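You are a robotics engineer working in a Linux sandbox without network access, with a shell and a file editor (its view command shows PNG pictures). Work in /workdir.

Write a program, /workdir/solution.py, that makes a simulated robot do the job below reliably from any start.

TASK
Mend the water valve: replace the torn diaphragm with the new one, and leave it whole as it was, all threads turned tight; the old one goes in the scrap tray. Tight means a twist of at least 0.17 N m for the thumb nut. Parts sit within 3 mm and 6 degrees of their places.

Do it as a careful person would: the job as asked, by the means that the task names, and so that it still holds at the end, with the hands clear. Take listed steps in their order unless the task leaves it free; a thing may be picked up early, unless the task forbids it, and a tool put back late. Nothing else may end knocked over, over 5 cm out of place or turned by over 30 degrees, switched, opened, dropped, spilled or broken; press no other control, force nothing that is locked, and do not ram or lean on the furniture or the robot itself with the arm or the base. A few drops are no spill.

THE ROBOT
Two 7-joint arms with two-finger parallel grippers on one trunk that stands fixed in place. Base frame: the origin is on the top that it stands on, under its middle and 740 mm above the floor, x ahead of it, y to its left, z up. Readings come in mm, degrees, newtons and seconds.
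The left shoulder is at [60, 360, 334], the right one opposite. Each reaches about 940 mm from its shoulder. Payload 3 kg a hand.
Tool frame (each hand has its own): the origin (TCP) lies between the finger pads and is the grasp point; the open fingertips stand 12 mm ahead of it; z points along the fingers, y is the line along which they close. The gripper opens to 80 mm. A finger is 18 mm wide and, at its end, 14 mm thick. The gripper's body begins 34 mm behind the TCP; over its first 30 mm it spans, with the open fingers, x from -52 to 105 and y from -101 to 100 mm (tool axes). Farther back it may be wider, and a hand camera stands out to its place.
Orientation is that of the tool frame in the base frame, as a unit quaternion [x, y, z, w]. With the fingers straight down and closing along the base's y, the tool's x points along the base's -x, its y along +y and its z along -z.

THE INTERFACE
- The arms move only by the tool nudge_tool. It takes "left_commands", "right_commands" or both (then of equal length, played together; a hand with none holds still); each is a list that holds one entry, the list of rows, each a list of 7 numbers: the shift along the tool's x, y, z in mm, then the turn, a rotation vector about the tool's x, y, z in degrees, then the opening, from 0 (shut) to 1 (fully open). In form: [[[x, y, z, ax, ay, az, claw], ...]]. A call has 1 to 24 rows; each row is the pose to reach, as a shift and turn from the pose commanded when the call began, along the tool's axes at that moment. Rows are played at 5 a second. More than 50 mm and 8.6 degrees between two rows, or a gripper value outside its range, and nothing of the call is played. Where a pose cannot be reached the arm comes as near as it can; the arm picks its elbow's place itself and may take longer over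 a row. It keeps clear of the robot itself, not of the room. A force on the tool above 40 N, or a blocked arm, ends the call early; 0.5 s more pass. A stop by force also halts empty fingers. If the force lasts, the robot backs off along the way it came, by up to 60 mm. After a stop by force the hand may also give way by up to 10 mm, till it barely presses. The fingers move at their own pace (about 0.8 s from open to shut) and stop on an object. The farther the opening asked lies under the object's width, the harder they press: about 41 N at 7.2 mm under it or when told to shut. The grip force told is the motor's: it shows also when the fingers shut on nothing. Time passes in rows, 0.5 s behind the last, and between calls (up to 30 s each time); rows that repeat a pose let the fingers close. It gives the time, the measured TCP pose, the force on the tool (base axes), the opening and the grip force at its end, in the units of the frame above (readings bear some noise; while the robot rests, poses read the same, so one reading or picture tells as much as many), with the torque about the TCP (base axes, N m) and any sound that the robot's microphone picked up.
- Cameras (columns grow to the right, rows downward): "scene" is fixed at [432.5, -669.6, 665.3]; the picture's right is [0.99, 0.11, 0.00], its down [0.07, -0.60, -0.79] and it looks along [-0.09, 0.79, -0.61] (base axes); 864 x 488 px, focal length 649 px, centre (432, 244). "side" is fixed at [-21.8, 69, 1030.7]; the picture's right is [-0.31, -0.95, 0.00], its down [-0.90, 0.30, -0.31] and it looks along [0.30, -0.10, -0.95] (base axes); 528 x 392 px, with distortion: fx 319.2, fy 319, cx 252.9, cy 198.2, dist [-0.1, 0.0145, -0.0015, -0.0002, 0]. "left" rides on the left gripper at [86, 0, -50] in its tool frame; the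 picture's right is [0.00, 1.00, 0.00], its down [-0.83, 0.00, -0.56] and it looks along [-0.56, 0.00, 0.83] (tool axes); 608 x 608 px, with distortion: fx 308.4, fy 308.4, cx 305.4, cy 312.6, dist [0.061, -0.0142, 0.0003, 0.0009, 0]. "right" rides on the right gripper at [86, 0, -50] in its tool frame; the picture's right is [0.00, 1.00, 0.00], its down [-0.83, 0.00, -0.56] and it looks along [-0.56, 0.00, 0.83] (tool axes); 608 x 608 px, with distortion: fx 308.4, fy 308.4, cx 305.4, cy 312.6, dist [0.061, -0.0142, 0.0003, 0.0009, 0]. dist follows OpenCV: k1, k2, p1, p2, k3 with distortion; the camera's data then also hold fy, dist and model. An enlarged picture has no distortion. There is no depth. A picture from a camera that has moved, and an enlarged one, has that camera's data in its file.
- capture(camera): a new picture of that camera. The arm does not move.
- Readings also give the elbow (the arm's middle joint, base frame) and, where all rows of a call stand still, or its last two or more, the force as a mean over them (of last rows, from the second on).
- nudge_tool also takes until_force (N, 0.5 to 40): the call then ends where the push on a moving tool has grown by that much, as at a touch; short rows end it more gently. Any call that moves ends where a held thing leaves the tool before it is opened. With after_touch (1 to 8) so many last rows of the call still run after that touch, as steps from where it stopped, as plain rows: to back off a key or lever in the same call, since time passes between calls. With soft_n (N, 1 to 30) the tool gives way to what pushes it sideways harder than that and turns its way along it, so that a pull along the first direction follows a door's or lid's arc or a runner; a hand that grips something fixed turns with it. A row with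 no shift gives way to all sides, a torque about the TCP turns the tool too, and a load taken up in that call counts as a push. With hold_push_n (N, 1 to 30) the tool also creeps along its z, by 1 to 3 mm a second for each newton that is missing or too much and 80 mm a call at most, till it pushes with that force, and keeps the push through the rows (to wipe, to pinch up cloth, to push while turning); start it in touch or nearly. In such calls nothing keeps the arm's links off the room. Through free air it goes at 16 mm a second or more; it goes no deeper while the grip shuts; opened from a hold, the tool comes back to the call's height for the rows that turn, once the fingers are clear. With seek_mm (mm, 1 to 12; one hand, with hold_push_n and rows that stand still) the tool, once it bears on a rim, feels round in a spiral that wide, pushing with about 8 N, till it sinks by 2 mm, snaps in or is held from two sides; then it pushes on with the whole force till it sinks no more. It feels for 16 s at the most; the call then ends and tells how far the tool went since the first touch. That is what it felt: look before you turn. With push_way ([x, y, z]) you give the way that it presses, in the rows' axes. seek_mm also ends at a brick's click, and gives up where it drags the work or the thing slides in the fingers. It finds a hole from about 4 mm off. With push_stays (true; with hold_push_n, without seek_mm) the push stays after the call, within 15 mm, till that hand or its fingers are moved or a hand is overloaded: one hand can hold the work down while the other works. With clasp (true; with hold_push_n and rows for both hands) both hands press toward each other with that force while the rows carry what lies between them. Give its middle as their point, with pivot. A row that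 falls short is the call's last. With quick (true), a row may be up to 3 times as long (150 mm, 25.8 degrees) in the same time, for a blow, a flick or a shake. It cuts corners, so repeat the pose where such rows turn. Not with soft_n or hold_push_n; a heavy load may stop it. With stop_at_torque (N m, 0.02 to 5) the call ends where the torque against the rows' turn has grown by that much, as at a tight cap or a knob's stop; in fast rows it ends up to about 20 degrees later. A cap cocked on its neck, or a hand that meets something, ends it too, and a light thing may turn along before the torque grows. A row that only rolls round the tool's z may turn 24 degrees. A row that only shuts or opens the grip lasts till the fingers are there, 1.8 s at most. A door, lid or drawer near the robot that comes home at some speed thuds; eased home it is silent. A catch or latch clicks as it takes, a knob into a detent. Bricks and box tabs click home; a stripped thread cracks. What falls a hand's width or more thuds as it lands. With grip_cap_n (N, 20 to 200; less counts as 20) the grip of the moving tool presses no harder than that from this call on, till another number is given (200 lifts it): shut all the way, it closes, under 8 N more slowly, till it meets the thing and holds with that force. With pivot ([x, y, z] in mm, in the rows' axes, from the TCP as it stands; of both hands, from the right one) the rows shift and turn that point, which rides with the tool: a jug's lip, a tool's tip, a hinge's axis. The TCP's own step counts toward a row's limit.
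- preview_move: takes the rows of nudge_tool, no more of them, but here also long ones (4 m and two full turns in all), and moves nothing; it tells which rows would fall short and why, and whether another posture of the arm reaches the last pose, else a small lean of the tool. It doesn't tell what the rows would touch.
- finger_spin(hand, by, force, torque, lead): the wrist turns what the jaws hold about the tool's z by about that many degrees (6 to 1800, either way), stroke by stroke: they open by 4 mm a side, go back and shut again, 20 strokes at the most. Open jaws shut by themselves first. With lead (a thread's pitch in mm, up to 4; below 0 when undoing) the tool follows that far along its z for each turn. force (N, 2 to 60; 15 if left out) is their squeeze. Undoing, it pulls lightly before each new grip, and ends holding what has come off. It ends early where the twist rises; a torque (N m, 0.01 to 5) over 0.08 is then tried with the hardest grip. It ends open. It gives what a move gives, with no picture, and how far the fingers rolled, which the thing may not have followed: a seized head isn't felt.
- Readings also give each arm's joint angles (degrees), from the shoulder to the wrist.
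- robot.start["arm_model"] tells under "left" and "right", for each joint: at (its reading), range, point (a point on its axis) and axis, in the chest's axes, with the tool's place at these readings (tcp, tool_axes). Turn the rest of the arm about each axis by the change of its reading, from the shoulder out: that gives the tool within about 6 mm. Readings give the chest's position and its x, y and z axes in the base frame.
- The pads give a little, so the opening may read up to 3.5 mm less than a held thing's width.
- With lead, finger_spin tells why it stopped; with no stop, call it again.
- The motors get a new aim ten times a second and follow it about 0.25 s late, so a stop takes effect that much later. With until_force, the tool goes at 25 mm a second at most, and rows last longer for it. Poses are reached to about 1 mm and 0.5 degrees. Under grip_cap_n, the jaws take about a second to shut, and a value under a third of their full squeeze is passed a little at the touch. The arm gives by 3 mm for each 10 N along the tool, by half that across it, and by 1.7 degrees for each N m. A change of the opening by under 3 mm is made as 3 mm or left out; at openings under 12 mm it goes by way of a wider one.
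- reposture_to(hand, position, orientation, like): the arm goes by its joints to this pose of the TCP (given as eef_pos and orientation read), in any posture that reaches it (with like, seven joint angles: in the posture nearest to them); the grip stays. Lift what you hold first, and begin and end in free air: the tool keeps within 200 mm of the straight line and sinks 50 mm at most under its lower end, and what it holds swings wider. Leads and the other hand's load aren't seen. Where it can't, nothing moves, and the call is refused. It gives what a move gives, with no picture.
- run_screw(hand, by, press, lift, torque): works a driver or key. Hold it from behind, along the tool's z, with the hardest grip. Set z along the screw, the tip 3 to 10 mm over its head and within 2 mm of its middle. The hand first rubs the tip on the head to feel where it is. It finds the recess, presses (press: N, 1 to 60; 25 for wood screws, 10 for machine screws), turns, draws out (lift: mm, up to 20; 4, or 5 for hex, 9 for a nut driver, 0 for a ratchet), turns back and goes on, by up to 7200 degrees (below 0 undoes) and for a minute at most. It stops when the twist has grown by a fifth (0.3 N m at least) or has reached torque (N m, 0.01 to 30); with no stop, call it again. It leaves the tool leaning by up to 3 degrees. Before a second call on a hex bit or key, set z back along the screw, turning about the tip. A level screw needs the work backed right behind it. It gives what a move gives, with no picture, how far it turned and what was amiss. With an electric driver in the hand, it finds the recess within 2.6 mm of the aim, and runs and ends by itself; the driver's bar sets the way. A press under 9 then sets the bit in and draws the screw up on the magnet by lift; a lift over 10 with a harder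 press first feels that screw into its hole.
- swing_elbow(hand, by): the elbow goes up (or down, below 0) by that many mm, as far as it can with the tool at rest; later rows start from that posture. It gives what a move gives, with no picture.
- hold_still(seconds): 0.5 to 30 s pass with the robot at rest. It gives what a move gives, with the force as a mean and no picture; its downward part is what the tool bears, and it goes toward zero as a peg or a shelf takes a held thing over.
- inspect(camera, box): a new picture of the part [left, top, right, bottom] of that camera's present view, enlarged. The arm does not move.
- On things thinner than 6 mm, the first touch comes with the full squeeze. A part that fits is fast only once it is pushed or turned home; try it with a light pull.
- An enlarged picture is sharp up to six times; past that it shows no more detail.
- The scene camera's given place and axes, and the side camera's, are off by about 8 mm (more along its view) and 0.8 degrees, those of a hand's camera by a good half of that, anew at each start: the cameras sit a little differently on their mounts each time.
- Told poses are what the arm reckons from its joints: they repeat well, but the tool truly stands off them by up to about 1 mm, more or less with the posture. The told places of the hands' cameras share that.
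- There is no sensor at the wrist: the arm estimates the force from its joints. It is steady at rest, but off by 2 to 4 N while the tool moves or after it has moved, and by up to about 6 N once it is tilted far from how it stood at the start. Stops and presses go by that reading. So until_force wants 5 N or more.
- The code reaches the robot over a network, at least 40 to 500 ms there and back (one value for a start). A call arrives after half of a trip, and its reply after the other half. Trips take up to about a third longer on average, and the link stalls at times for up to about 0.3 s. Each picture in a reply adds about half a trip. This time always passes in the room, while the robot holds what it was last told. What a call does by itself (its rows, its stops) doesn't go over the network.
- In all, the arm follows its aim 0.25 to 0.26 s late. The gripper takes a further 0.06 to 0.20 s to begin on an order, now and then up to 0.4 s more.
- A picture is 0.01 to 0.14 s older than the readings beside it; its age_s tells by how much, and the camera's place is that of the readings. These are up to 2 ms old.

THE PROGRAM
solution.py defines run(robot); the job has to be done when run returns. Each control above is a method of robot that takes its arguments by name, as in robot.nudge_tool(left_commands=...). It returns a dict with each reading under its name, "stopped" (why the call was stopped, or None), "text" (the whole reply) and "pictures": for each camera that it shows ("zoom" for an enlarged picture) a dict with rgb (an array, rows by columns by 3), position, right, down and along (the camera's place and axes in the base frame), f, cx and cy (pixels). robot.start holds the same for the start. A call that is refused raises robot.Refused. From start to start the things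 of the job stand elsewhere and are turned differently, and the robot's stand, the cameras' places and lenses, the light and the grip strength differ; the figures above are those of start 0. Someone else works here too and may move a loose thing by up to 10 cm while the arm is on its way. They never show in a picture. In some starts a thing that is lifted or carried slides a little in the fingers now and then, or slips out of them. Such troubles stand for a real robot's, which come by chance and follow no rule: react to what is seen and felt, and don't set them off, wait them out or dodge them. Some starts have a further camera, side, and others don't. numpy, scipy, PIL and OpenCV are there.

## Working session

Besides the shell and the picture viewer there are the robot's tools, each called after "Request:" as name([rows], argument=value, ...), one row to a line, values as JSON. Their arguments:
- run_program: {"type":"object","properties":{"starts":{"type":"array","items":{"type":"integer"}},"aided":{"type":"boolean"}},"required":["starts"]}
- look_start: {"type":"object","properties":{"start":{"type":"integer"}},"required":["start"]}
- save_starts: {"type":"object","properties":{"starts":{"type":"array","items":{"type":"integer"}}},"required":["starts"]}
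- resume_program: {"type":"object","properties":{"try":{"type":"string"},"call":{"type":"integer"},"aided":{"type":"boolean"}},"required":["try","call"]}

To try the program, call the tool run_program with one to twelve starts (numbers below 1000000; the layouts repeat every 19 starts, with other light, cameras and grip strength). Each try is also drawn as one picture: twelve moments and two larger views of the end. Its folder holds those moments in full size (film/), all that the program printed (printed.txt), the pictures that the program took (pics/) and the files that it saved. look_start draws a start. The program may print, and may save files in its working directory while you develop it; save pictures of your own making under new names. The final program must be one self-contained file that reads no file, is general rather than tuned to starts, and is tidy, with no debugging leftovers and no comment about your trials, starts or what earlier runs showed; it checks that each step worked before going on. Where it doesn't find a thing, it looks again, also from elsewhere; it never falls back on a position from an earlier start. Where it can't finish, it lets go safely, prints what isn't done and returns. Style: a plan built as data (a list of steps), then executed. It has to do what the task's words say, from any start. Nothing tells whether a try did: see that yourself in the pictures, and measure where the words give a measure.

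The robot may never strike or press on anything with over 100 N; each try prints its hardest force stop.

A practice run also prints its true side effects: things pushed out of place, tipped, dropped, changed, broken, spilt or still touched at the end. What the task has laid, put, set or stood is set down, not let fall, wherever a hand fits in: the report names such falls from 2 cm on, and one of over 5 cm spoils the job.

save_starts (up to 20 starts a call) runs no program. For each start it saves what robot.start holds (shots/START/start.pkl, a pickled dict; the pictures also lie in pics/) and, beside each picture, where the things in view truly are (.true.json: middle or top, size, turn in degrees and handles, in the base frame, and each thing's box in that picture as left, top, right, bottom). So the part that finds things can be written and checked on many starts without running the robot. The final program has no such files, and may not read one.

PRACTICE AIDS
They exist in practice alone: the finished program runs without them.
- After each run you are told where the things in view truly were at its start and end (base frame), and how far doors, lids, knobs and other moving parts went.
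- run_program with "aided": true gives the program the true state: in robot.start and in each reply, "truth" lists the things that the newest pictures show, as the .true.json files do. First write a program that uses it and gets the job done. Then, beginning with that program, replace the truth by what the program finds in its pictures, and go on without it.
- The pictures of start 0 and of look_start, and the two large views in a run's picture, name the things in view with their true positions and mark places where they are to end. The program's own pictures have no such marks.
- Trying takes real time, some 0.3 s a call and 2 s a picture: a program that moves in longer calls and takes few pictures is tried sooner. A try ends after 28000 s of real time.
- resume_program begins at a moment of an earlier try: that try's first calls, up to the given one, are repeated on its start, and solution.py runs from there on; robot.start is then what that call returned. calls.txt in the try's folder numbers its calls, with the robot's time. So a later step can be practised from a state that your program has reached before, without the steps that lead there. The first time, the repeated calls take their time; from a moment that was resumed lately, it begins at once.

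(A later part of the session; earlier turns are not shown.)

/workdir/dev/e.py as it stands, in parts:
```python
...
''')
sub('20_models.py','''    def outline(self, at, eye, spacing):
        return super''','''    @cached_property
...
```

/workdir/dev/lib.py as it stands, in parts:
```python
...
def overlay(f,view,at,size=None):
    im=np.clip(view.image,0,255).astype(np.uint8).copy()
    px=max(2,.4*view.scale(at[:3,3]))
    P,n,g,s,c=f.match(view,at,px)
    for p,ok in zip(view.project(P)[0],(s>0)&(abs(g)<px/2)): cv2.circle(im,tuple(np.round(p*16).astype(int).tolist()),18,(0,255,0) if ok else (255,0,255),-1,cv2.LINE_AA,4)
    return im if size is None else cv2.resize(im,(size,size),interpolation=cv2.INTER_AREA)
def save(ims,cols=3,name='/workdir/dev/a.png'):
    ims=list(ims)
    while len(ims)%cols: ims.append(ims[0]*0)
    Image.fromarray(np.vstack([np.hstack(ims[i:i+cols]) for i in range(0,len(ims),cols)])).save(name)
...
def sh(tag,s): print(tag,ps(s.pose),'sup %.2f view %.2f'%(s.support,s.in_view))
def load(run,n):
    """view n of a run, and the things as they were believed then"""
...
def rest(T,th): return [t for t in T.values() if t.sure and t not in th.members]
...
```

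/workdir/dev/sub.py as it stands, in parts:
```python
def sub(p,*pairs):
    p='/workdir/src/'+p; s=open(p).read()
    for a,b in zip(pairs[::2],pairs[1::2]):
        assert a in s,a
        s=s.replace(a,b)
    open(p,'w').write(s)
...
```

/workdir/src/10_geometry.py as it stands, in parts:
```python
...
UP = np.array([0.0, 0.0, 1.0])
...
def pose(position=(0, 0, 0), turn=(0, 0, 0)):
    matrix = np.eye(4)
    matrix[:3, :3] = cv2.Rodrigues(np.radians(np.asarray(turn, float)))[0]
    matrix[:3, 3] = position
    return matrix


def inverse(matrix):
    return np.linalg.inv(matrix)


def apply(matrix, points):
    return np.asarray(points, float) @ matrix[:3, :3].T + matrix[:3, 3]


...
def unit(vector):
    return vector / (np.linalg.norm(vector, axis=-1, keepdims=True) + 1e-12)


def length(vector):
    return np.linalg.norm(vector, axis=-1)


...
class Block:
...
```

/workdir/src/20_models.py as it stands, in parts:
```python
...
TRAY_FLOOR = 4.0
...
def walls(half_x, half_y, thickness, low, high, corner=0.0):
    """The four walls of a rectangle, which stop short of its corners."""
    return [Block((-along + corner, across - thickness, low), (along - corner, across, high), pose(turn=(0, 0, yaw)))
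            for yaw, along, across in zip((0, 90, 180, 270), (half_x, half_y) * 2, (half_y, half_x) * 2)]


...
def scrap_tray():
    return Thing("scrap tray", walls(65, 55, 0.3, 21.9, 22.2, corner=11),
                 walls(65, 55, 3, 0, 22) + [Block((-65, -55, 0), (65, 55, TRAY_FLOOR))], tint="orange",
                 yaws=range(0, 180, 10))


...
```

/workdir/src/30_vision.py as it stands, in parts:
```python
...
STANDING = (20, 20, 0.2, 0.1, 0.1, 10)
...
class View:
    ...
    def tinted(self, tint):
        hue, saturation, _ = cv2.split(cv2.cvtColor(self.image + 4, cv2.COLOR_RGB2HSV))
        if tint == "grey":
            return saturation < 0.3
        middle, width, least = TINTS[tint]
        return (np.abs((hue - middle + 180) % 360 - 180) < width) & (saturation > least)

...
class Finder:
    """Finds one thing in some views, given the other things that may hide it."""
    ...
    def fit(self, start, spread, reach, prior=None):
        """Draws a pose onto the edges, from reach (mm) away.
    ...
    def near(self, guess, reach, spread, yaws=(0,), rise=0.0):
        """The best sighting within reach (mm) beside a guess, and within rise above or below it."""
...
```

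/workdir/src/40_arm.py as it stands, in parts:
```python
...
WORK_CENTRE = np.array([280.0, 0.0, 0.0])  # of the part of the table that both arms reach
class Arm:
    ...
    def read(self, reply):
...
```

```bash
cd /workdir && cat dev/harness.py dev/build.py dev/lib.py dev/mock.py dev/sub.py; cat dev/ev dev/lb dev/lg; ls runs 2>/dev/null | tail -30; ls
```

```text
# ======== dev harness
import time as _t, pickle as _p, base64 as _b, traceback as _tb
np.set_printoptions(precision=2,suppress=True,linewidth=220)
def ps(T): return f"{T[:3,3]} {turn_of(T)}"
class _R:
    def __init__(s,r): s.r=r; s.n=0; s.t=0; s.w=_t.time(); s.Refused=r.Refused; s.start=r.start; s.truth=None; s.rng=np.random.default_rng(SEED+int(abs(sum(r.start['left_eef_pos']))*10))
    def drop(s,kw):
        a=s.J[0].arm; key=a and a.name+'_commands'
        if not(DROPS and a and a.load and key in kw and len(kw)==1): return None
        rows=np.array(kw[key][0]); left=DROPS.get(a.load.name,0)
        if length(rows[-1,:3])<60 or left<=0 or s.rng.random()>.6: return None
        DROPS[a.load.name]-=1; k=s.rng.integers(1,len(rows)); rows=rows[:k+2]; rows[k-1:,6]=min(1,(a.width+14)/80); print('INJECT',a.load.name,k,'of',len(kw[key][0]))
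        s.r.nudge_tool(**{key:[rows.tolist()]}); s.n+=1
        return s.r.nudge_tool(**{key:[[[0]*7]]})
    def __getattr__(s,name):
        def call(**kw):
            drop=name=='nudge_tool' and s.drop(kw)
            out=drop or getattr(s.r,name)(**kw); s.n+=1; s.t=out.get('time_s',s.t); s.truth=out.get('truth') or s.truth
            h='left' if 'left_commands' in kw or kw.get('hand')=='left' else 'right'
            o={k:v for k,v in kw.items() if 'commands' not in k and k not in('like','orientation','position','push_way')}
            rows=kw.get(h+'_commands',[[[0]]])[0]
            if name=='preview_move':
                if 'every row' not in out['text']: print(f'   #{s.n} preview',out['text'][:400].replace('\n',' '))
            elif h+'_eef_pos' in out:
                R=Rotation.from_quat(out[h+'_orientation']).as_matrix()
                print(f"   #{s.n} t{s.t} {name[:5]} {h[0]} n{len(rows)} {np.round(rows[-1],1).tolist()} {o or ''} -> {out[h+'_eef_pos']} yaw {np.degrees(np.arctan2(-R[1,0],-R[0,0])):.1f} lean {np.degrees(np.arccos(min(1,-R[2,2]))):.1f} w {out[h+'_width']} g {out[h+'_grip_force']} F {out[h+'_contact_force']} Tz {out[h+'_ft_torque'][2]} q {np.round(out[h+'_joint angles']).astype(int).tolist()} {(out['stopped'] or '')[:60]}",*[l for l in out['text'].split('\n') if not l.startswith(('left_','right_','chest','time_s','stopped'))])
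            return out
        return call
_run=run
def run(robot):
    R=_R(robot); LOG=[]
    near=Finder.near
    def mynear(f,guess,*a,**k):
        t=_t.time(); f.depth=getattr(f,'depth',0)+1; s=near(f,guess,*a,**k); f.depth-=1
        if f.depth: return s
        print(f'  see#{R.n} {f.thing.name}{"*" if isinstance(f.thing,Group) else ""}: {ps(s.pose)} moved {s.pose[:3,3]-guess[:3,3]} sup {s.support:.2f} view {s.in_view:.2f} merit {s.merit:.2f} ({_t.time()-t:.1f}s)')
        return s
    Finder.near=mynear
    scan=Bench.scan
    def myscan(j,thing,point,reach,height):
        t=_t.time(); k=len(LOG); s=scan(j,thing,point,reach,height); c=apply(s.pose,thing.middle)
        tr=[(np.round(x['centre']).tolist(),x.get('tilt')) for x in R.truth or [] if thing.name.split()[-1] in x['name'] and (thing.name.split()[-1]!='diaphragm' or thing.name==x['name'])]
        print(f"SCAN {thing.name}|{[e['n'] for e in LOG[k:]]}|{np.round(point).tolist()}|{reach}| -> {np.round(c)} tilt {tilt_of(s.pose):.0f} merit {s.merit:.2f} truth {min(tr,key=lambda x:length(x[0]-c),default=None)} ({_t.time()-t:.0f}s)")
        return s
    Bench.scan=myscan
    view=Arm.view
    def myview(a,*x):
        v=view(a,*x)
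        LOG.append(dict(n=R.n,arm=a.name,pose=a.pose,width=a.width,mount=a.mount,white=a.white,load=a.load and a.load.name,things={t.name:(t.pose,t.sure,getattr(t,'seated',None)) for t in J[0].things},zoom=bool(x),truth=R.truth,squash=a.load and a.load.squash))
        _p.dump(LOG,open('views.pkl','wb'))
        return v
    Arm.view=myview
    J=R.J=[]; init=Job.__init__
    def myinit(j,r):
        if RESUME:
            st=_p.loads(_b.b64decode(RESUME)); now=robot.start; R.start=st['start']; R.n=st['n']
            for p in R.start['pictures'].values(): p['rgb']=np.zeros((608,608,3),np.uint8)
        init(j,r); J.append(j)
        if RESUME:
            N={t.name:t for t in j.things}
            for t in j.things: t.pose,t.sure,t.seated=st['things'][t.name]
            for k,a in j.arms.items():
                a.__dict__.update(st['arms'][k]); a.load=N.get(a.load); a.read(now)
            j.arm=j.arms.get(st['arm']); j.__dict__.update(st.get('more',{})); del PLAN[:st['step']]; K[0]=st['step']
        if STOP: del PLAN[STOP-K[0]:]
    Job.__init__=myinit
    global take_step
    ts=take_step; K=[0]
    def take_step(j,step):
        print(f'== STEP {K[0]} {describe(step)} call {R.n} t {R.t} wall {_t.time()-R.w:.0f}')
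        start={k:v for k,v in R.start.items() if k!='pictures'}; start['pictures']={h:{k:v for k,v in R.start['pictures'][h].items() if k!='rgb'} for h in('left','right')}
        _p.dump(dict(start=start,n=R.n,step=K[0],arm=j.arm and j.arm.name,things={t.name:(t.pose,t.sure,getattr(t,'seated',None)) for t in j.things},
            arms={k:dict(load=a.load and a.load.name,grip=a.grip,load_width=a.load_width,opening=a.opening,mount=a.mount,white=a.white) for k,a in j.arms.items()}),open(f'state{K[0]}.pkl','wb'))
        K[0]+=1
        return ts(j,step)
    try: _run(R)
    except Exception: print(_tb.format_exc())
    print(f'END call {R.n} t {R.t} wall {_t.time()-R.w:.0f}'); print('\n'*3200+f'last step {K[0]-1}'*0)
import sys,glob,base64,pickle
src=''.join(open(f).read() for f in sorted(glob.glob('/workdir/src/*.py')))
a=dict(x.split('=') for x in sys.argv[1:] if '=' in x)
if 'clean' not in sys.argv:
    res=None
    if 'state' in a:
        raw=open(a['state'],'rb').read(); res=base64.b64encode(raw).decode(); print('resume at call',pickle.loads(raw)['n'])
    src+=f'\nRESUME={res!r}\nSEED={a.get("seed",0)}\nDROPS=dict.fromkeys(["first nut","second nut","cover","push plate","torn diaphragm","new diaphragm"],{a.get("drops",0)})\nSTOP={a.get("stop",0)}\n'+(open(a['extra']).read() if 'extra' in a else '')+open('/workdir/dev/harness.py').read()
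open('/workdir/solution.py','w').write(src); compile(src,'s','exec'); print(src.count('\n'),'lines')
import glob,pickle,time,json,sys
from PIL import Image
exec(''.join(open(f).read() for f in sorted(glob.glob('/workdir/src/*.py'))))
np.set_printoptions(precision=2,suppress=True,linewidth=200)
def overlay(f,view,at,size=None):
    im=np.clip(view.image,0,255).astype(np.uint8).copy()
    px=max(2,.4*view.scale(at[:3,3]))
    P,n,g,s,c=f.match(view,at,px)
    for p,ok in zip(view.project(P)[0],(s>0)&(abs(g)<px/2)): cv2.circle(im,tuple(np.round(p*16).astype(int).tolist()),18,(0,255,0) if ok else (255,0,255),-1,cv2.LINE_AA,4)
    return im if size is None else cv2.resize(im,(size,size),interpolation=cv2.INTER_AREA)
def save(ims,cols=3,name='/workdir/dev/a.png'):
    ims=list(ims)
    while len(ims)%cols: ims.append(ims[0]*0)
    Image.fromarray(np.vstack([np.hstack(ims[i:i+cols]) for i in range(0,len(ims),cols)])).save(name)
def ps(T): return f"{T[:3,3]} {turn_of(T)}"
def sh(tag,s): print(tag,ps(s.pose),'sup %.2f view %.2f'%(s.support,s.in_view))
def load(run,n):
    """view n of a run, and the things as they were believed then"""
    e=[e for e in pickle.load(open(f'/workdir/runs/{run}/views.pkl','rb'))]
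    fs=[f for f in sorted(glob.glob(f'/workdir/runs/{run}/pics/*.png')) if '/000_' not in f][-len(e):]
    i=[x['n'] for x in e].index(n); e=e[i]; p=json.load(open(fs[i][:-3]+'json')); p['rgb']=np.array(Image.open(fs[i]).convert('RGB'))
    v=View(p,e['mount'],e['white'],[Thing('f',fingers(e['width'])+[HAND_BODY],pose=e['pose'])]); v.e=e; v.file=fs[i]
    T={t.name:t for t in [valve_body(),valve_frame(),leaflet(),scrap_tray(),valve_cover(),thumb_nut("first nut",-52),thumb_nut("second nut",52),push_plate(),diaphragm("torn diaphragm","grey",True),diaphragm("new diaphragm","red",False)]}
    for k,t in T.items(): t.pose,t.sure,t.seated=e['things'][k]
    T['robot']=robot_body([(60,360,334),(60,-360,334)]); T['robot'].sure=True
    return v,T
def rest(T,th): return [t for t in T.values() if t.sure and t not in th.members]
def valve(T): return Group([T['valve body']]+[t for t in T.values() if getattr(t,'seated',0)])
exec(open('/workdir/dev/lib.py').read())
def layout(s):
    d={}
    for f in glob.glob(f'/workdir/shots/{s}/pics/*.true.json'):
        for t in json.load(open(f))['things']: d[t['name']]=t
    return {'valve body':pose(d['valve cover']['centre'][:2]+[46.5]),'new diaphragm':pose(d['new diaphragm']['centre'][:2]+[0]),
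      'scrap tray':pose(d['cal scrap']['top'][:2]+[0],(0,0,d['cal scrap']['yaw'])),'leaflet':pose(d['leaflet']['centre'][:2]+[0],(0,0,d['leaflet']['yaw']))}
class Mock:
    class Refused(Exception): pass
    def __init__(s,k):
        s.start=pickle.load(open(f'/workdir/shots/{k}/start.pkl','rb')); s.r=dict(s.start); s.k={h:Arm(s,h) for h in('left','right')}; s.rows=0; s.calls=0; s.w=24
    def put(s,h,T):
        global JOINT_MARGINS
        m=JOINT_MARGINS; JOINT_MARGINS=m*0; q=s.k[h].posture(T); JOINT_MARGINS=m
        if q is None: print('   !! unreachable',h,ps(T))
        else: s.r[h+'_joint angles']=q
        s.k[h].pose=T; s.r[h+'_eef_pos']=T[:3,3]; s.r[h+'_orientation']=Rotation.from_matrix(T[:3,:3]).as_quat(); s.calls+=1
    def nudge_tool(s,left_commands=None,right_commands=None,**kw):
        h='left' if left_commands else 'right'; rows=np.array((left_commands or right_commands)[0]); assert len(rows)<=24,len(rows)
        P=[pose()]+[pose(r[:3],r[3:6]) for r in rows]
        for a,b in zip(P,P[1:]):
            d=inverse(a)@b; t=turn_of(d); assert length(d[:3,3])<50 and (length(t)<8.6 or length(t[:2])<.01 and abs(t[2])<24),(d,t)
        s.rows+=len(rows); s.put(h,s.k[h].pose@P[-1]); s.r[h+'_width']=max(rows[-1,6]*80,s.w-1); s.r['stopped']='t' if 'stop_at_torque' in kw else None
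        return dict(s.r)
    def finger_spin(s,**kw): return dict(s.r,stopped='rose to the torque')
    def preview_move(s,**kw): return {'text':'every row is in reach'}
    def reposture_to(s,hand,position,orientation,like):
        s.put(hand,pose(position,Rotation.from_quat(orientation).as_rotvec(degrees=True))); s.rows+=12; return dict(s.r)
import types
Arm.view=lambda a,*x:types.SimpleNamespace(pose=a.pose@a.mount,told=a.pose)
def find(j,thing,*a,**k):
    if not list(thing.members)[0].sure and thing.name in L: j.note(thing,Sighting(L.pop(thing.name)),0)
    elif isinstance(thing,Part) and thing is not j.arm.load:
        if thing.pose[2,3]<0: thing.pose=raised(thing.pose,8)
        elif length(j.offset(thing)[:2,3])<1 and j.offset(thing)[2,3]<thing.thread-2 and j.offset(thing)[2,3]>thing.thread-4: thing.pose=j.body.pose@pose(thing.seat+thing.thread*UP)
    return True
Bench.find=find
g0=Job.grip
def grip(j,part,width):
    M.w=width
    if part.thread and part.seated: part.pose=raised(part.pose,6.3)
    g0(j,part,width)
Job.grip=grip
r0=Arm.roll
def roll(a,angle,*x):
    J_=JJ[0]
    d=min(J_.things[2].distance(apply(a.pose@pose(turn=t*UP),PALM)).min() for t in np.linspace(0,angle,15)) if J_.things[2].sure else min(LF.distance(apply(a.pose@pose(turn=t*UP),PALM)).min() for t in np.linspace(0,angle,15))
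    D.append(d); return r0(a,angle,*x)
Arm.roll=roll
i0=Job.__init__
def init(j,r): i0(j,r); JJ[:]=[j]
Job.__init__=init; JJ=[]
a0=Job.approach
def approach(j,part,ch):
    t=time.time(); c=a0(j,part,ch)
    OUT.append(f"{part.name[:5]}:"+('NONE' if c is None else f"{j.arm.name[0]}({c[1][0,3]:.0f},{c[1][1,3]:.0f})y{yaw_of(c[1]@hand_down((0,0,0))):.0f}"+(f" LEAN{180-tilt_of(c[1]):.0f}" if tilt_of(c[1])<178 else ''))+(f' SLOW{time.time()-t:.0f}' if time.time()-t>2 else ''))
    return c
Job.approach=approach
if __name__=='__main__':
  for k in map(int,sys.argv[1:]):
    L=layout(k); M=Mock(k); OUT=[]; D=[]; LF=leaflet(); LF.pose=L['leaflet']; t=time.time(); run(M); print(k,'rows',M.rows,'calls',M.calls,'cpu %.0f gap %.0f'%(time.time()-t,min(D)),' '.join(OUT),flush=True)
def sub(p,*pairs):
    p='/workdir/src/'+p; s=open(p).read()
    for a,b in zip(pairs[::2],pairs[1::2]):
        assert a in s,a
        s=s.replace(a,b)
    open(p,'w').write(s)
def cut(p,a,b,new):
    p='/workdir/src/'+p; s=open(p).read(); i=s.index(a); j=s.index(b,i) if b else len(s)
    open(p,'w').write(s[:i]+new+s[j:])
#!/bin/bash
# events of all starts of a run
for d in runs/$1_start${2:-*}; do echo "--- ${d#runs/}"; grep -E '^([a-zA-Z])' $d/printed.txt | sed -E 's/Not done.*//; s/  +/ /g; s/\.0//g; s/\. / /g; s/\.\]/]/g' | cut -c1-${3:-170}; done
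#!/bin/bash
# brief log of calls from..to
dev/lg $1 . 500 | awk -v a=$2 -v b=$3 '{ if (match($0,/#[0-9]+/)) n=substr($0,RSTART+1,RLENGTH-1)+0; if (n>=a && n<=b) print }' | sed -E "s/nudge //; s/ Tz [-0-9.]+//; s/ g [0-9.]+//; s/ t[0-9.]+ / /; s/(left|right) hand would fall short: [^(]*//; s/stopped in //; s/\((left|right) hand\)://; s/\{'grip_cap_n': 200\} //; s/-?0\.0,/0/g; s/,//g; s/ \([0-9.]+s\)//; s/ merit.*//" | cut -c1-${4:-170}
#!/bin/bash
# brief log: dev/lg run [pattern]
grep -v '^ *last step' runs/$1/printed.txt | sed -E 's/ +(left|right) joints allow.*//; s/  +/ /g' | grep -E "${2:-.}" | cut -c1-${3:-200}
005_start2
006_start2
007_start2
008_start2
008_start5
009_start1
009_start12
009_start13
009_start17
009_start4
009_start6
010_start10
010_start17
010_start2
010_start4
010_start5
010_start6
011_start5
012_start2
012_start4
013_start2
013_start4
014_start0
014_start10
014_start13
014_start17
014_start2
014_start5
014_start6
014_start9
dev
pics
runs
shots
solution.py
src
start0
```

```bash
cd /workdir && dev/ev 014 2 150; dev/ev 014 5 150; for r in 014_start2 014_start5 013_start2 013_start4; do dev/lg $r 'see.*scrap tray' 170; done
```

```text
--- 014_start2
INJECT first nut 11 of 14
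set aside first nut: the first nut slipped out of the fingers
SCAN first nut|[96, 99, 102]|[304, -85, 20]|130| -> [304 -75 14] tilt 0 merit 0.91 truth ([303, -75, 14], 0) (25s)
INJECT cover 10 of 14
set aside cover: the cover slipped out of the fingers
SCAN cover|[189, 192, 195]|[161, 84, 20]|130| -> [171 86 18] tilt 0 merit 0.86 truth ([170, 86, 19], 0) (16s)
INJECT torn diaphragm 15 of 19
scrap torn diaphragm: the torn diaphragm slipped out of the fingers
SCAN torn diaphragm|[263, 266, 269]|[229, -180, 20]|130| -> [ 245 -138 23] tilt 23 merit 0.82 truth ([245, -138, 24], 23) (26s)
fit new diaphragm: the new diaphragm is not where it was
SCAN new diaphragm|[302, 305, 311]|[234, 245, 20]|130| -> [281 318 7] tilt 0 merit 0.82 truth ([281, 317, 8], 0) (15s)
fit new diaphragm: the new diaphragm has to be gripped anew
INJECT new diaphragm 21 of 24
fit new diaphragm: the new diaphragm slipped out of the fingers
SCAN new diaphragm|[361, 364, 367]|[256, 175, 20]|130| -> [306 179 26] tilt 40 merit 0.78 truth ([306, 179, 26], 40) (32s)
MATE push plate
MATE push plate
SCAN scrap tray|[687, 690, 693]|[235, -196, 20]|130| -> [ 236 -170 11] tilt 0 merit 0.51 truth ([239, -185, 11], 0) (16s)
SCAN scrap tray|[696, 699, 702]|[236, -170, 11]|25| -> [ 240 -185 11] tilt 0 merit 0.65 truth ([239, -185, 11], 0) (18s)
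The valve is mended.
END call 706 t 1236.9 wall 2038
--- 014_start5
INJECT cover 6 of 24
set aside cover: the cover slipped out of the fingers
SCAN cover|[154, 157, 160]|[243, 43, 20]|130| -> [325 64 46] tilt 91 merit 0.33 truth ([230, 49, 65], 1) (40s)
SCAN cover|[163, 166, 169]|[325, 64, 46]|25| -> [300 68 44] tilt 80 merit 0.18 truth ([230, 49, 65], 1) (37s)
SCAN cover|[172, 175, 178]|[330, 0, 20]|130| -> [230 49 65] tilt 1 merit 0.84 truth ([230, 49, 65], 1) (42s)
INJECT push plate 5 of 24
set aside push plate: the push plate slipped out of the fingers
SCAN push plate|[222, 225, 228]|[230, 48, 20]|130| -> [230 47 70] tilt 1 merit 0.80 truth ([230, 47, 69], 1) (28s)
INJECT torn diaphragm 3 of 20
scrap torn diaphragm: the torn diaphragm slipped out of the fingers
SCAN torn diaphragm|[278, 281, 284]|[254, -1, 20]|130| -> [235 42 53] tilt 6 merit 0.79 truth ([234, 41, 53], 6) (27s)
INJECT new diaphragm 23 of 24
fit new diaphragm: the new diaphragm slipped out of the fingers
SCAN new diaphragm|[404, 407, 410]|[480, -303, 20]|130| -> [ 485 -323 8] tilt 0 merit 0.86 truth ([485, -323, 8], 0) (16s)
tighten first nut: the first nut is not tight yet
tighten first nut: the first nut is not tight yet
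INJECT second nut 10 of 24
fit second nut: the second nut slipped out of the fingers
SCAN second nut|[655, 658]|[238, 206, 20]|130| -> [240 223 14] tilt 0 merit 0.89 truth ([241, 223, 14], 0) (16s)
The valve is mended.
END call 769 t 1512.7 wall 2418
 see#45 scrap tray: [ 228.97 -179.06 -0.04] [ 0.03 0.01 13.32] moved [-179.83 -179.06 -0.04] sup 0.58 view 1.00 merit 0.58 (4.5s)
 see#48 scrap tray: [ 229.03 -179.29 -0.07] [ 0.01 0.01 13.35] moved [-179.77 -179.29 -0.07] sup 0.64 view 0.81 merit 0.64 (11.1s)
 see#284 scrap tray: [ 235.2 -196.24 -0.01] [-0.01 0.02 13.29] moved [ 6.17 -16.94 -0.01] sup 0.50 view 0.73 merit 0.50 (0.5s)
 see#683 scrap tray: [ 254.38 -192.27 0.01] [ 0.01 -0. 13.51] moved [19.18 3.97 0.01] sup 0.46 view 0.91 merit 0.46 (0.5s)
 see#693 scrap tray: [ 236.27 -170.18 -0.34] [ 0.03 0.07 103.57] moved [ 1.07 26.06 -0.34] sup 0.51 view 1.00 merit 0.51 (3.9s)
 see#702 scrap tray: [ 240.22 -185.19 -0.52] [ -0.09 0.23 103.6 ] moved [ 3.94 -15.01 -0.52] sup 0.65 view 1.00 merit 0.65 (3.2s)
 see#45 scrap tray: [ 324.49 -196.25 0. ] [ 0.01 0.02 63.25] moved [ -84.32 -196.25 0. ] sup 0.76 view 1.00 merit 0.76 (3.7s)
 see#301 scrap tray: [ 319.5 -194.54 -0.3 ] [ 0.06 -0.05 62.59] moved [-4.98 1.71 -0.3 ] sup 0.72 view 0.77 merit 0.72 (0.4s)
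 see#765 scrap tray: [ 323.47 -196.73 -0.34] [ 0.05 -0.01 62.53] moved [ 3.97 -2.19 -0.34] sup 0.85 view 1.00 merit 0.85 (0.5s)
```

```bash
cd /workdir && python - <<'E'
import glob,json
for s in range(20):
    d={}
    for f in glob.glob(f'shots/{s}/pics/*.true.json'):
        for t in json.load(open(f))['things']: d[t['name']]=t
    t=d['cal scrap']; l=d['leaflet']; print(s,{k:v for k,v in t.items() if k not in('box','name')}, l.get('size'), sorted(set(d)-{'cal scrap','leaflet'}) if s<1 else len(d))
E
cat > dev/t1.py <<'E'
exec(open('/workdir/dev/lib.py').read())
ims=[]
for run,n in (('014_start2',683),('014_start2',699),('014_start5',765)):
    v,T=load(run,n); ims.append(cv2.resize(np.clip(v.image,0,255).astype(np.uint8),(600,600)))
save(ims)
E
python dev/t1.py
```

```text
0 {'top': [247.0, -142.0, 4.0], 'size': [124.0, 104.0], 'yaw': -85.0} [420.0, 193.0, 265.0] ['new diaphragm', 'push plate', 'thumb nut', 'valve cover']
1 {'top': [220.0, -168.0, 4.0], 'size': [124.0, 104.0], 'yaw': -115.0} [420.0, 193.0, 265.0] 7
2 {'top': [239.0, -185.0, 4.0], 'size': [124.0, 104.0], 'yaw': -77.0} [420.0, 193.0, 265.0] 6
3 {'top': [195.0, -171.0, 4.0], 'size': [124.0, 104.0], 'yaw': -128.0} [420.0, 193.0, 265.0] 6
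4 {'top': [168.0, -157.0, 4.0], 'size': [124.0, 104.0], 'yaw': -89.0} [420.0, 193.0, 265.0] 7
5 {'top': [321.0, -196.0, 4.0], 'size': [124.0, 104.0], 'yaw': -117.0} [420.0, 193.0, 265.0] 8
6 {'top': [347.0, -333.0, 4.0], 'size': [124.0, 104.0], 'yaw': -87.0} [420.0, 193.0, 265.0] 7
7 {'top': [250.0, -309.0, 4.0], 'size': [124.0, 104.0], 'yaw': -91.0} [420.0, 193.0, 265.0] 8
8 {'top': [182.0, -178.0, 4.0], 'size': [124.0, 104.0], 'yaw': -115.0} [420.0, 193.0, 265.0] 7
9 {'top': [180.0, -189.0, 4.0], 'size': [124.0, 104.0], 'yaw': -112.0} [420.0, 193.0, 265.0] 6
10 {'top': [243.0, -272.0, 4.0], 'size': [124.0, 104.0], 'yaw': -105.0} [420.0, 193.0, 265.0] 8
11 {'top': [257.0, -247.0, 4.0], 'size': [124.0, 104.0], 'yaw': -61.0} [420.0, 193.0, 265.0] 7
12 {'top': [213.0, -289.0, 4.0], 'size': [124.0, 104.0], 'yaw': -104.0} [420.0, 193.0, 265.0] 6
13 {'top': [324.0, -292.0, 4.0], 'size': [124.0, 104.0], 'yaw': -62.0} [420.0, 193.0, 265.0] 7
14 {'top': [262.0, -253.0, 4.0], 'size': [124.0, 104.0], 'yaw': -67.0} [420.0, 193.0, 265.0] 7
15 {'top': [332.0, -261.0, 4.0], 'size': [124.0, 104.0], 'yaw': -77.0} [420.0, 193.0, 265.0] 8
16 {'top': [378.0, -268.0, 4.0], 'size': [124.0, 104.0], 'yaw': -106.0} [420.0, 193.0, 265.0] 7
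17 {'top': [376.0, -255.0, 4.0], 'size': [124.0, 104.0], 'yaw': -74.0} [420.0, 193.0, 265.0] 8
18 {'top': [235.0, -288.0, 4.0], 'size': [124.0, 104.0], 'yaw': -84.0} [420.0, 193.0, 265.0] 8
19 {'top': [247.0, -142.0, 4.0], 'size': [124.0, 104.0], 'yaw': -85.0} [420.0, 193.0, 265.0] 6
```

View /workdir/dev/a.png

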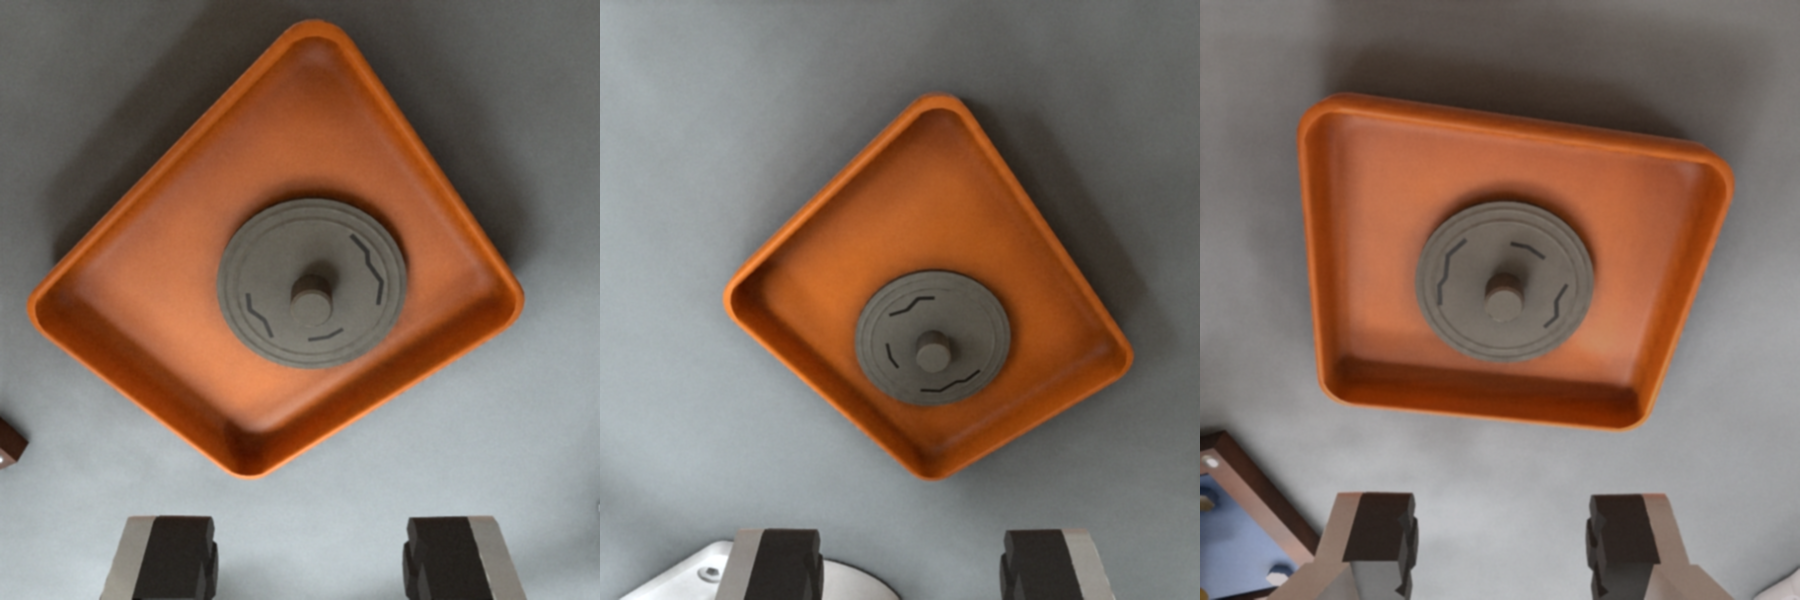

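```bash
cd /workdir && cat > dev/t1.py <<'E'
exec(open('/workdir/dev/lib.py').read())
data=[]
for run,ns,P in (('014_start2',(683,687,690,693,696,699,702),pose((239,-185,0),(0,0,-77))),('014_start5',(765,),pose((321,-196,0),(0,0,-117)))):
  for n in ns:
    v,T=load(run,n); m=v.tinted('orange').astype(np.uint8)
    c=max(cv2.findContours(m,cv2.RETR_EXTERNAL,cv2.CHAIN_APPROX_NONE)[0],key=cv2.contourArea)[::4,0].astype(float)
    ways=np.c_[(c-v.principal)/v.focal,np.ones(len(c))]@v.pose[:3,:3].T
    data.append((apply(inverse(P),v.eye),unit(ways@P[:3,:3]),run))
def res(x):
    hx,hy,r,z,t,dx,dy=x; out=[]
    for eye,w,run in data:
        best=[]
        for zz in np.linspace(z-t,z+t,21):
            p=eye+w*((zz-eye[2])/w[:,2])[:,None]; q=np.abs(p[:,:2]-(dx,dy))-(hx-t-r,hy-t-r)
            d=length(np.maximum(q,0))+np.minimum(q.max(1),0)-r
            best.append(d-np.sqrt(max(0,t*t-(zz-z)**2)))
        out.append(np.min(best,0))
    return np.concatenate(out)
s=least_squares(res,[70,60,10,22,2,0,0],loss='cauchy',f_scale=.4); print(s.x,np.percentile(res(s.x),[5,25,50,75,90,95]))
s=least_squares(lambda x:res(np.r_[x[:4],0.01,x[4:]]),[70,60,10,22,0,0],loss='cauchy',f_scale=.4); print(s.x,np.percentile(s.fun,[5,25,50,75,90,95]))
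E
python dev/t1.py
```

```text
[65.78 55.94  4.78 16.97  9.13  0.84  1.12] [-1.05 -0.36 -0.01  0.38  0.77  0.99]
[65.65 55.8  13.71 20.23  0.81  1.17] [-1.2  -0.36  0.    0.44  0.88  1.26]
```

```bash
cd /workdir && python - <<'E'
import sys; sys.path.insert(0,'dev')
from sub import *
sub('20_models.py','''walls(65, 55, 0.3, 21.9, 22.2, corner=11),
                 walls(65, 55, 3, 0, 22) + [Block((-65, -55, 0), (65, 55, TRAY_FLOOR))]''','''walls(65.7, 55.7, 0.2, 20.2, 20.4, corner=13),
                 walls(65.7, 55.7, 4, 0, 20.3) + walls(64, 54, 2, 0, 22) + [Block((-65, -55, 0), (65, 55, TRAY_FLOOR))]''')
E
cat > dev/t1.py <<'E'
exec(open('/workdir/dev/lib.py').read())
def truth(s):
    for f in glob.glob(f'/workdir/shots/{s}/pics/*.true.json'):
        for t in json.load(open(f))['things']:
            if t['name']=='cal scrap': return t['top'][:2],t['yaw']%180
ims=[]
for s in (2,0,5,6,9,10,13,17):
    run=f'014_start{s}'; E=pickle.load(open(f'/workdir/runs/{run}/views.pkl','rb'))
    ns=[e['n'] for e in E if not e['zoom']][1:]
    V=[load(run,n) for n in ns[:2]]; T=V[-1][1]; tr=T['scrap tray']
    f=Finder(tr,[v for v,_ in V],rest(T,tr)); t=time.time(); r=f.near(pose(WORK_CENTRE+(1.5*tr.radius,0,0)),420,STANDING,tr.yaws)
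    sh(f'{s} {ns} {truth(s)}',r)
    if s==2: ims+=[overlay(f,v,r.pose) for v,_ in V]
for n in (284,683):
    v,T=load('014_start2',n); tr=T['scrap tray']; f=Finder(tr,[v],rest(T,tr)); r=f.near(pose((239,-185,0),(0,0,103)),20,STANDING); sh(n,r); ims.append(overlay(f,v,r.pose,608))
save(ims,2)
E
python dev/t1.py
```

```text
2 [42, 45, 48] ([239.0, -185.0], 103.0) [792.19 405.22  -0.  ] [-0.   -0.   90.23] sup 0.75 view 0.81
0 [42, 45] ([247.0, -142.0], 95.0) [ 824.55 -333.11    0.  ] [ 0.   -0.   90.52] sup 0.65 view 0.76
5 [42, 45] ([321.0, -196.0], 63.0) [ 322.37 -195.26    0.03] [-0.06 -0.04 63.2 ] sup 0.96 view 1.00
6 [42, 45] ([347.0, -333.0], 93.0) [ 346.54 -324.78    0.04] [-0.03 -0.04 92.56] sup 0.86 view 0.76
9 [41, 44] ([180.0, -189.0], 68.0) [ 178.57 -189.33    0.22] [-0.05 -0.02 67.95] sup 0.98 view 0.89
10 [42, 45] ([243.0, -272.0], 75.0) [791.74 376.63  -0.  ] [-0.    0.   89.57] sup 0.62 view 0.87
13 [42, 45] ([324.0, -292.0], 118.0) [ 323.98 -295.99   -0.05] [  0.01   0.01 117.31] sup 0.91 view 0.80
17 [42, 45] ([376.0, -255.0], 106.0) [ 375.17 -251.49    0.09] [ -0.03  -0.09 106.55] sup 0.87 view 0.96
284 [ 236.69 -185.77    0.01] [ -0.03  -0.04 103.41] sup 0.85 view 0.95
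683 [ 239.58 -184.78   -0.26] [ -0.07   0.12 103.59] sup 0.98 view 1.00
```

View /workdir/dev/a.png

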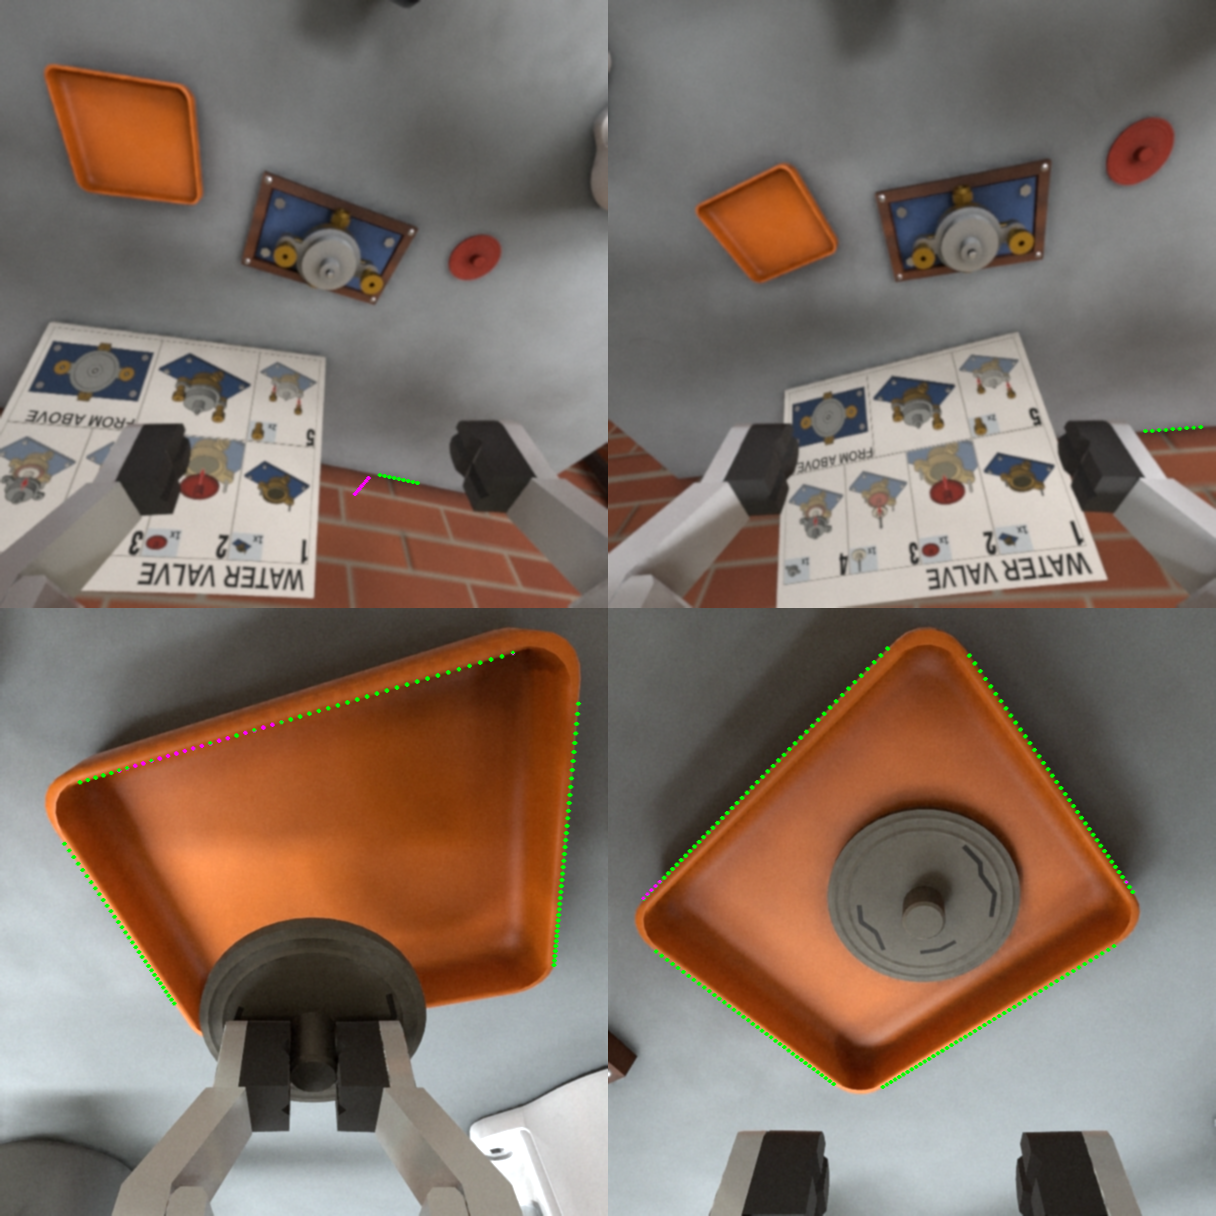

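```bash
cd /workdir && python - <<'E'
import sys; sys.path.insert(0,'dev')
from sub import *
sub('20_models.py','''walls(65.7, 55.7, 0.2, 20.2, 20.4, corner=13),
                 walls(65.7, 55.7, 4, 0, 20.3) + walls(64, 54, 2, 0, 22) + [Block((-65, -55, 0), (65, 55, TRAY_FLOOR))]''','''walls(65.6, 55.6, 0.1, 21, 21.1, corner=13),
                 walls(65.6, 55.6, 4, 0, 21) + [Block((-65, -55, 0), (65, 55, TRAY_FLOOR))]''')
E
cat > dev/t1.py <<'E'
exec(open('/workdir/dev/lib.py').read())
def truth(s,name):
    for f in glob.glob(f'/workdir/shots/{s}/pics/*.true.json'):
        for t in json.load(open(f))['things']:
            if t['name']==name: return t.get('top',t.get('centre'))[:2],t.get('yaw',0)%180
ims=[]
for s in (2,0,5,6,9,10,13,17):
    run=f'014_start{s}'; E=pickle.load(open(f'/workdir/runs/{run}/views.pkl','rb'))
    ns=[e['n'] for e in E if not e['zoom']][1:]
    V=[load(run,n) for n in ns[:2]]; T=V[-1][1]; tr=T['scrap tray']; (x,y),yaw=truth(s,'cal scrap')
    f=Finder(tr,[v for v,_ in V],rest(T,tr)); t=time.time(); r=f.near(pose(WORK_CENTRE+(1.5*tr.radius,0,0)),420,STANDING,tr.yaws)
    sh(f'{s} {ns} {x,y,yaw}',r); r=f.fit(pose((x,y,0),yaw*UP),STANDING,5); sh('    true',r)
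    if s in(2,0,10,6): ims+=[overlay(f,v,r.pose)[:304] for v,_ in V]
save(ims,2)
E
python dev/t1.py
```

```text
2 [42, 45, 48] (239.0, -185.0, 103.0) [409.96   0.     0.  ] [0. 0. 0.] sup 0.00 view 0.00
    true [ 239. -185.    0.] [  0.   0. 103.] sup 0.00 view 0.00
0 [42, 45] (247.0, -142.0, 95.0) [409.96   0.     0.  ] [0. 0. 0.] sup 0.00 view 0.00
    true [ 247. -142.    0.] [ 0.  0. 95.] sup 0.00 view 0.00
5 [42, 45] (321.0, -196.0, 63.0) [409.96   0.     0.  ] [0. 0. 0.] sup 0.00 view 0.00
    true [ 321. -196.    0.] [ 0.  0. 63.] sup 0.00 view 0.00
6 [42, 45] (347.0, -333.0, 93.0) [409.96   0.     0.  ] [0. 0. 0.] sup 0.00 view 0.00
    true [ 347. -333.    0.] [ 0.  0. 93.] sup 0.00 view 0.00
9 [41, 44] (180.0, -189.0, 68.0) [409.96   0.     0.  ] [0. 0. 0.] sup 0.00 view 0.00
    true [ 180. -189.    0.] [ 0.  0. 68.] sup 0.00 view 0.00
10 [42, 45] (243.0, -272.0, 75.0) [409.96   0.     0.  ] [0. 0. 0.] sup 0.00 view 0.00
    true [ 243. -272.    0.] [ 0.  0. 75.] sup 0.00 view 0.00
13 [42, 45] (324.0, -292.0, 118.0) [409.96   0.     0.  ] [0. 0. 0.] sup 0.00 view 0.00
    true [ 324. -292.    0.] [  0.   0. 118.] sup 0.00 view 0.00
17 [42, 45] (376.0, -255.0, 106.0) [409.96   0.     0.  ] [0. 0. 0.] sup 0.00 view 0.00
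    true [ 376. -255.    0.] [  0.   0. 106.] sup 0.00 view 0.00
```

View /workdir/dev/a.png

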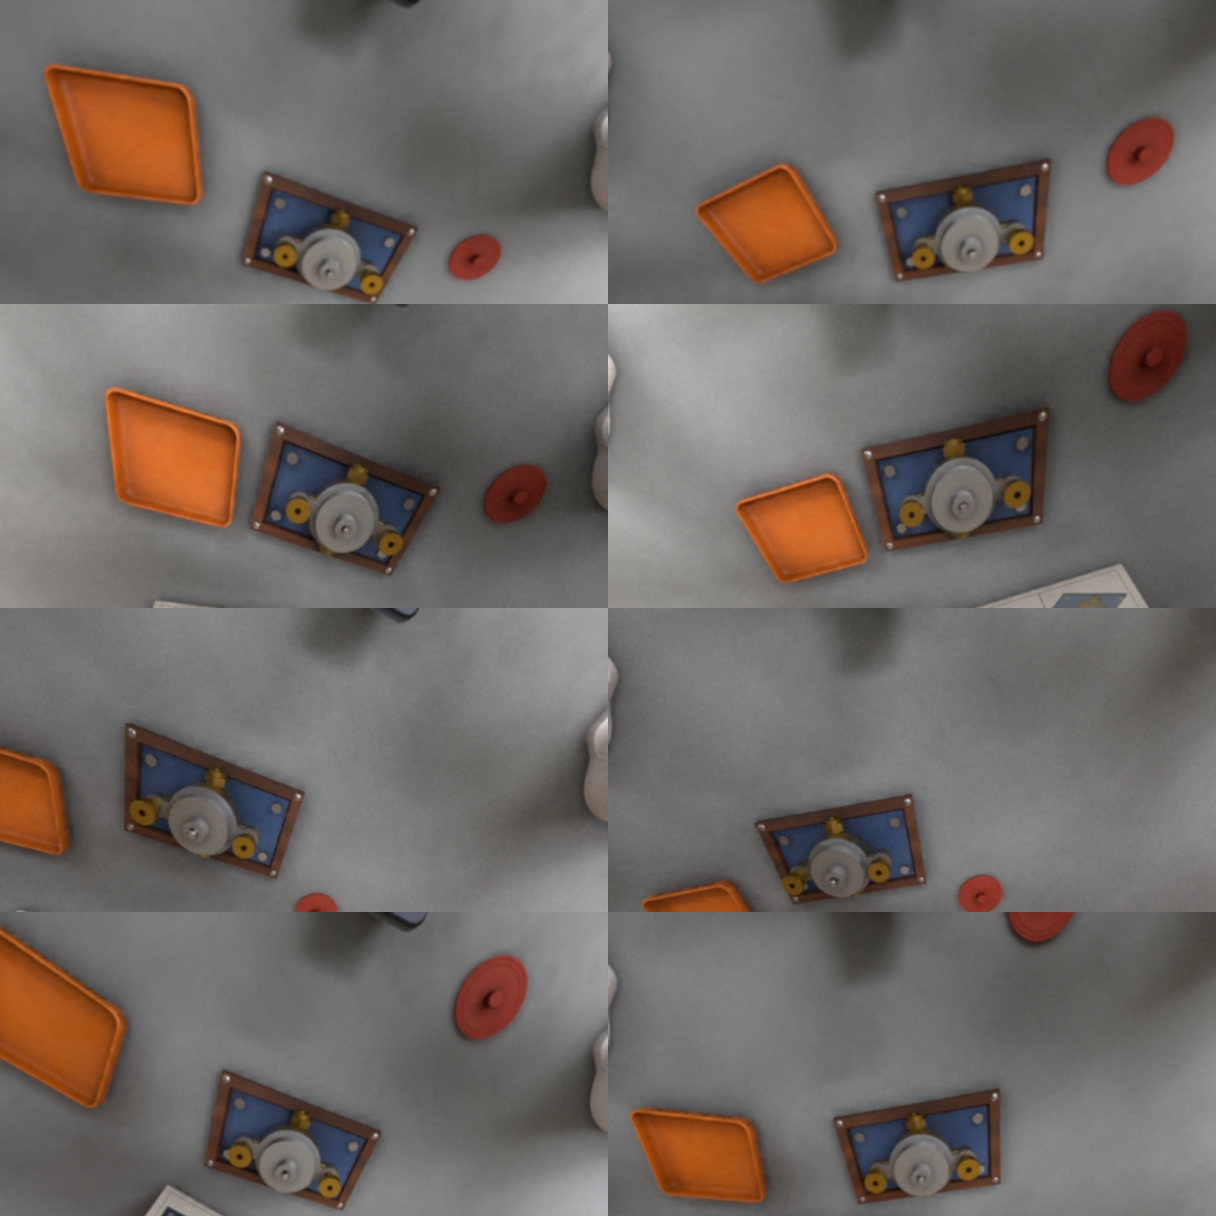

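```bash
cd /workdir && python - <<'E'
import sys; sys.path.insert(0,'dev')
from sub import *
sub('20_models.py','walls(65.6, 55.6, 0.1, 21, 21.1, corner=13)','walls(65.7, 55.7, 0.3, 20.9, 21.2, corner=13)','walls(65.6, 55.6, 4, 0, 21)','walls(65.7, 55.7, 4, 0, 21)')
E
python dev/t1.py
```

```text
2 [42, 45, 48] (239.0, -185.0, 103.0) [ 242.43 -192.91   -0.21] [  0.04   0.05 103.33] sup 0.74 view 1.00
    true [ 240.27 -183.83   -0.13] [  0.02   0.03 103.29] sup 0.84 view 1.00
0 [42, 45] (247.0, -142.0, 95.0) [ 245.81 -129.09   -0.11] [ 0.03  0.03 95.72] sup 0.66 view 1.00
    true [ 247.05 -141.77   -0.04] [ 0.02  0.02 95.71] sup 0.99 view 1.00
5 [42, 45] (321.0, -196.0, 63.0) [ 322.01 -194.8     0.05] [-0.11 -0.07 63.3 ] sup 0.96 view 1.00
    true [ 321.97 -194.83    0.02] [-0.06 -0.04 63.3 ] sup 0.96 view 1.00
6 [42, 45] (347.0, -333.0, 93.0) [ 346.13 -324.24    0.06] [-0.04 -0.07 92.57] sup 0.83 view 0.75
    true [ 346.44 -333.04    0.  ] [ 0.   -0.05 92.19] sup 0.89 view 0.70
9 [41, 44] (180.0, -189.0, 68.0) [ 178.51 -189.01    0.13] [-0.02 -0.04 67.92] sup 0.99 view 0.88
    true [ 178.51 -189.04    0.07] [-0.01 -0.02 67.93] sup 0.98 view 0.88
10 [42, 45] (243.0, -272.0, 75.0) [ 221.17 -260.23    0.01] [  0.     0.01 164.98] sup 0.58 view 0.82
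    true [ 241.01 -271.67   -0.01] [ 0.01 -0.02 75.07] sup 0.82 view 0.83
13 [42, 45] (324.0, -292.0, 118.0) [ 321.83 -291.98   -0.17] [  0.04   0.01 117.29] sup 0.95 view 0.80
    true [ 321.98 -291.96   -0.1 ] [  0.03   0.   117.32] sup 0.97 view 0.80
17 [42, 45] (376.0, -255.0, 106.0) [ 374.66 -250.73    0.07] [ -0.02  -0.07 106.45] sup 0.83 view 0.97
    true [ 376.26 -256.23    0.05] [ -0.02  -0.03 106.39] sup 0.78 view 0.95
```

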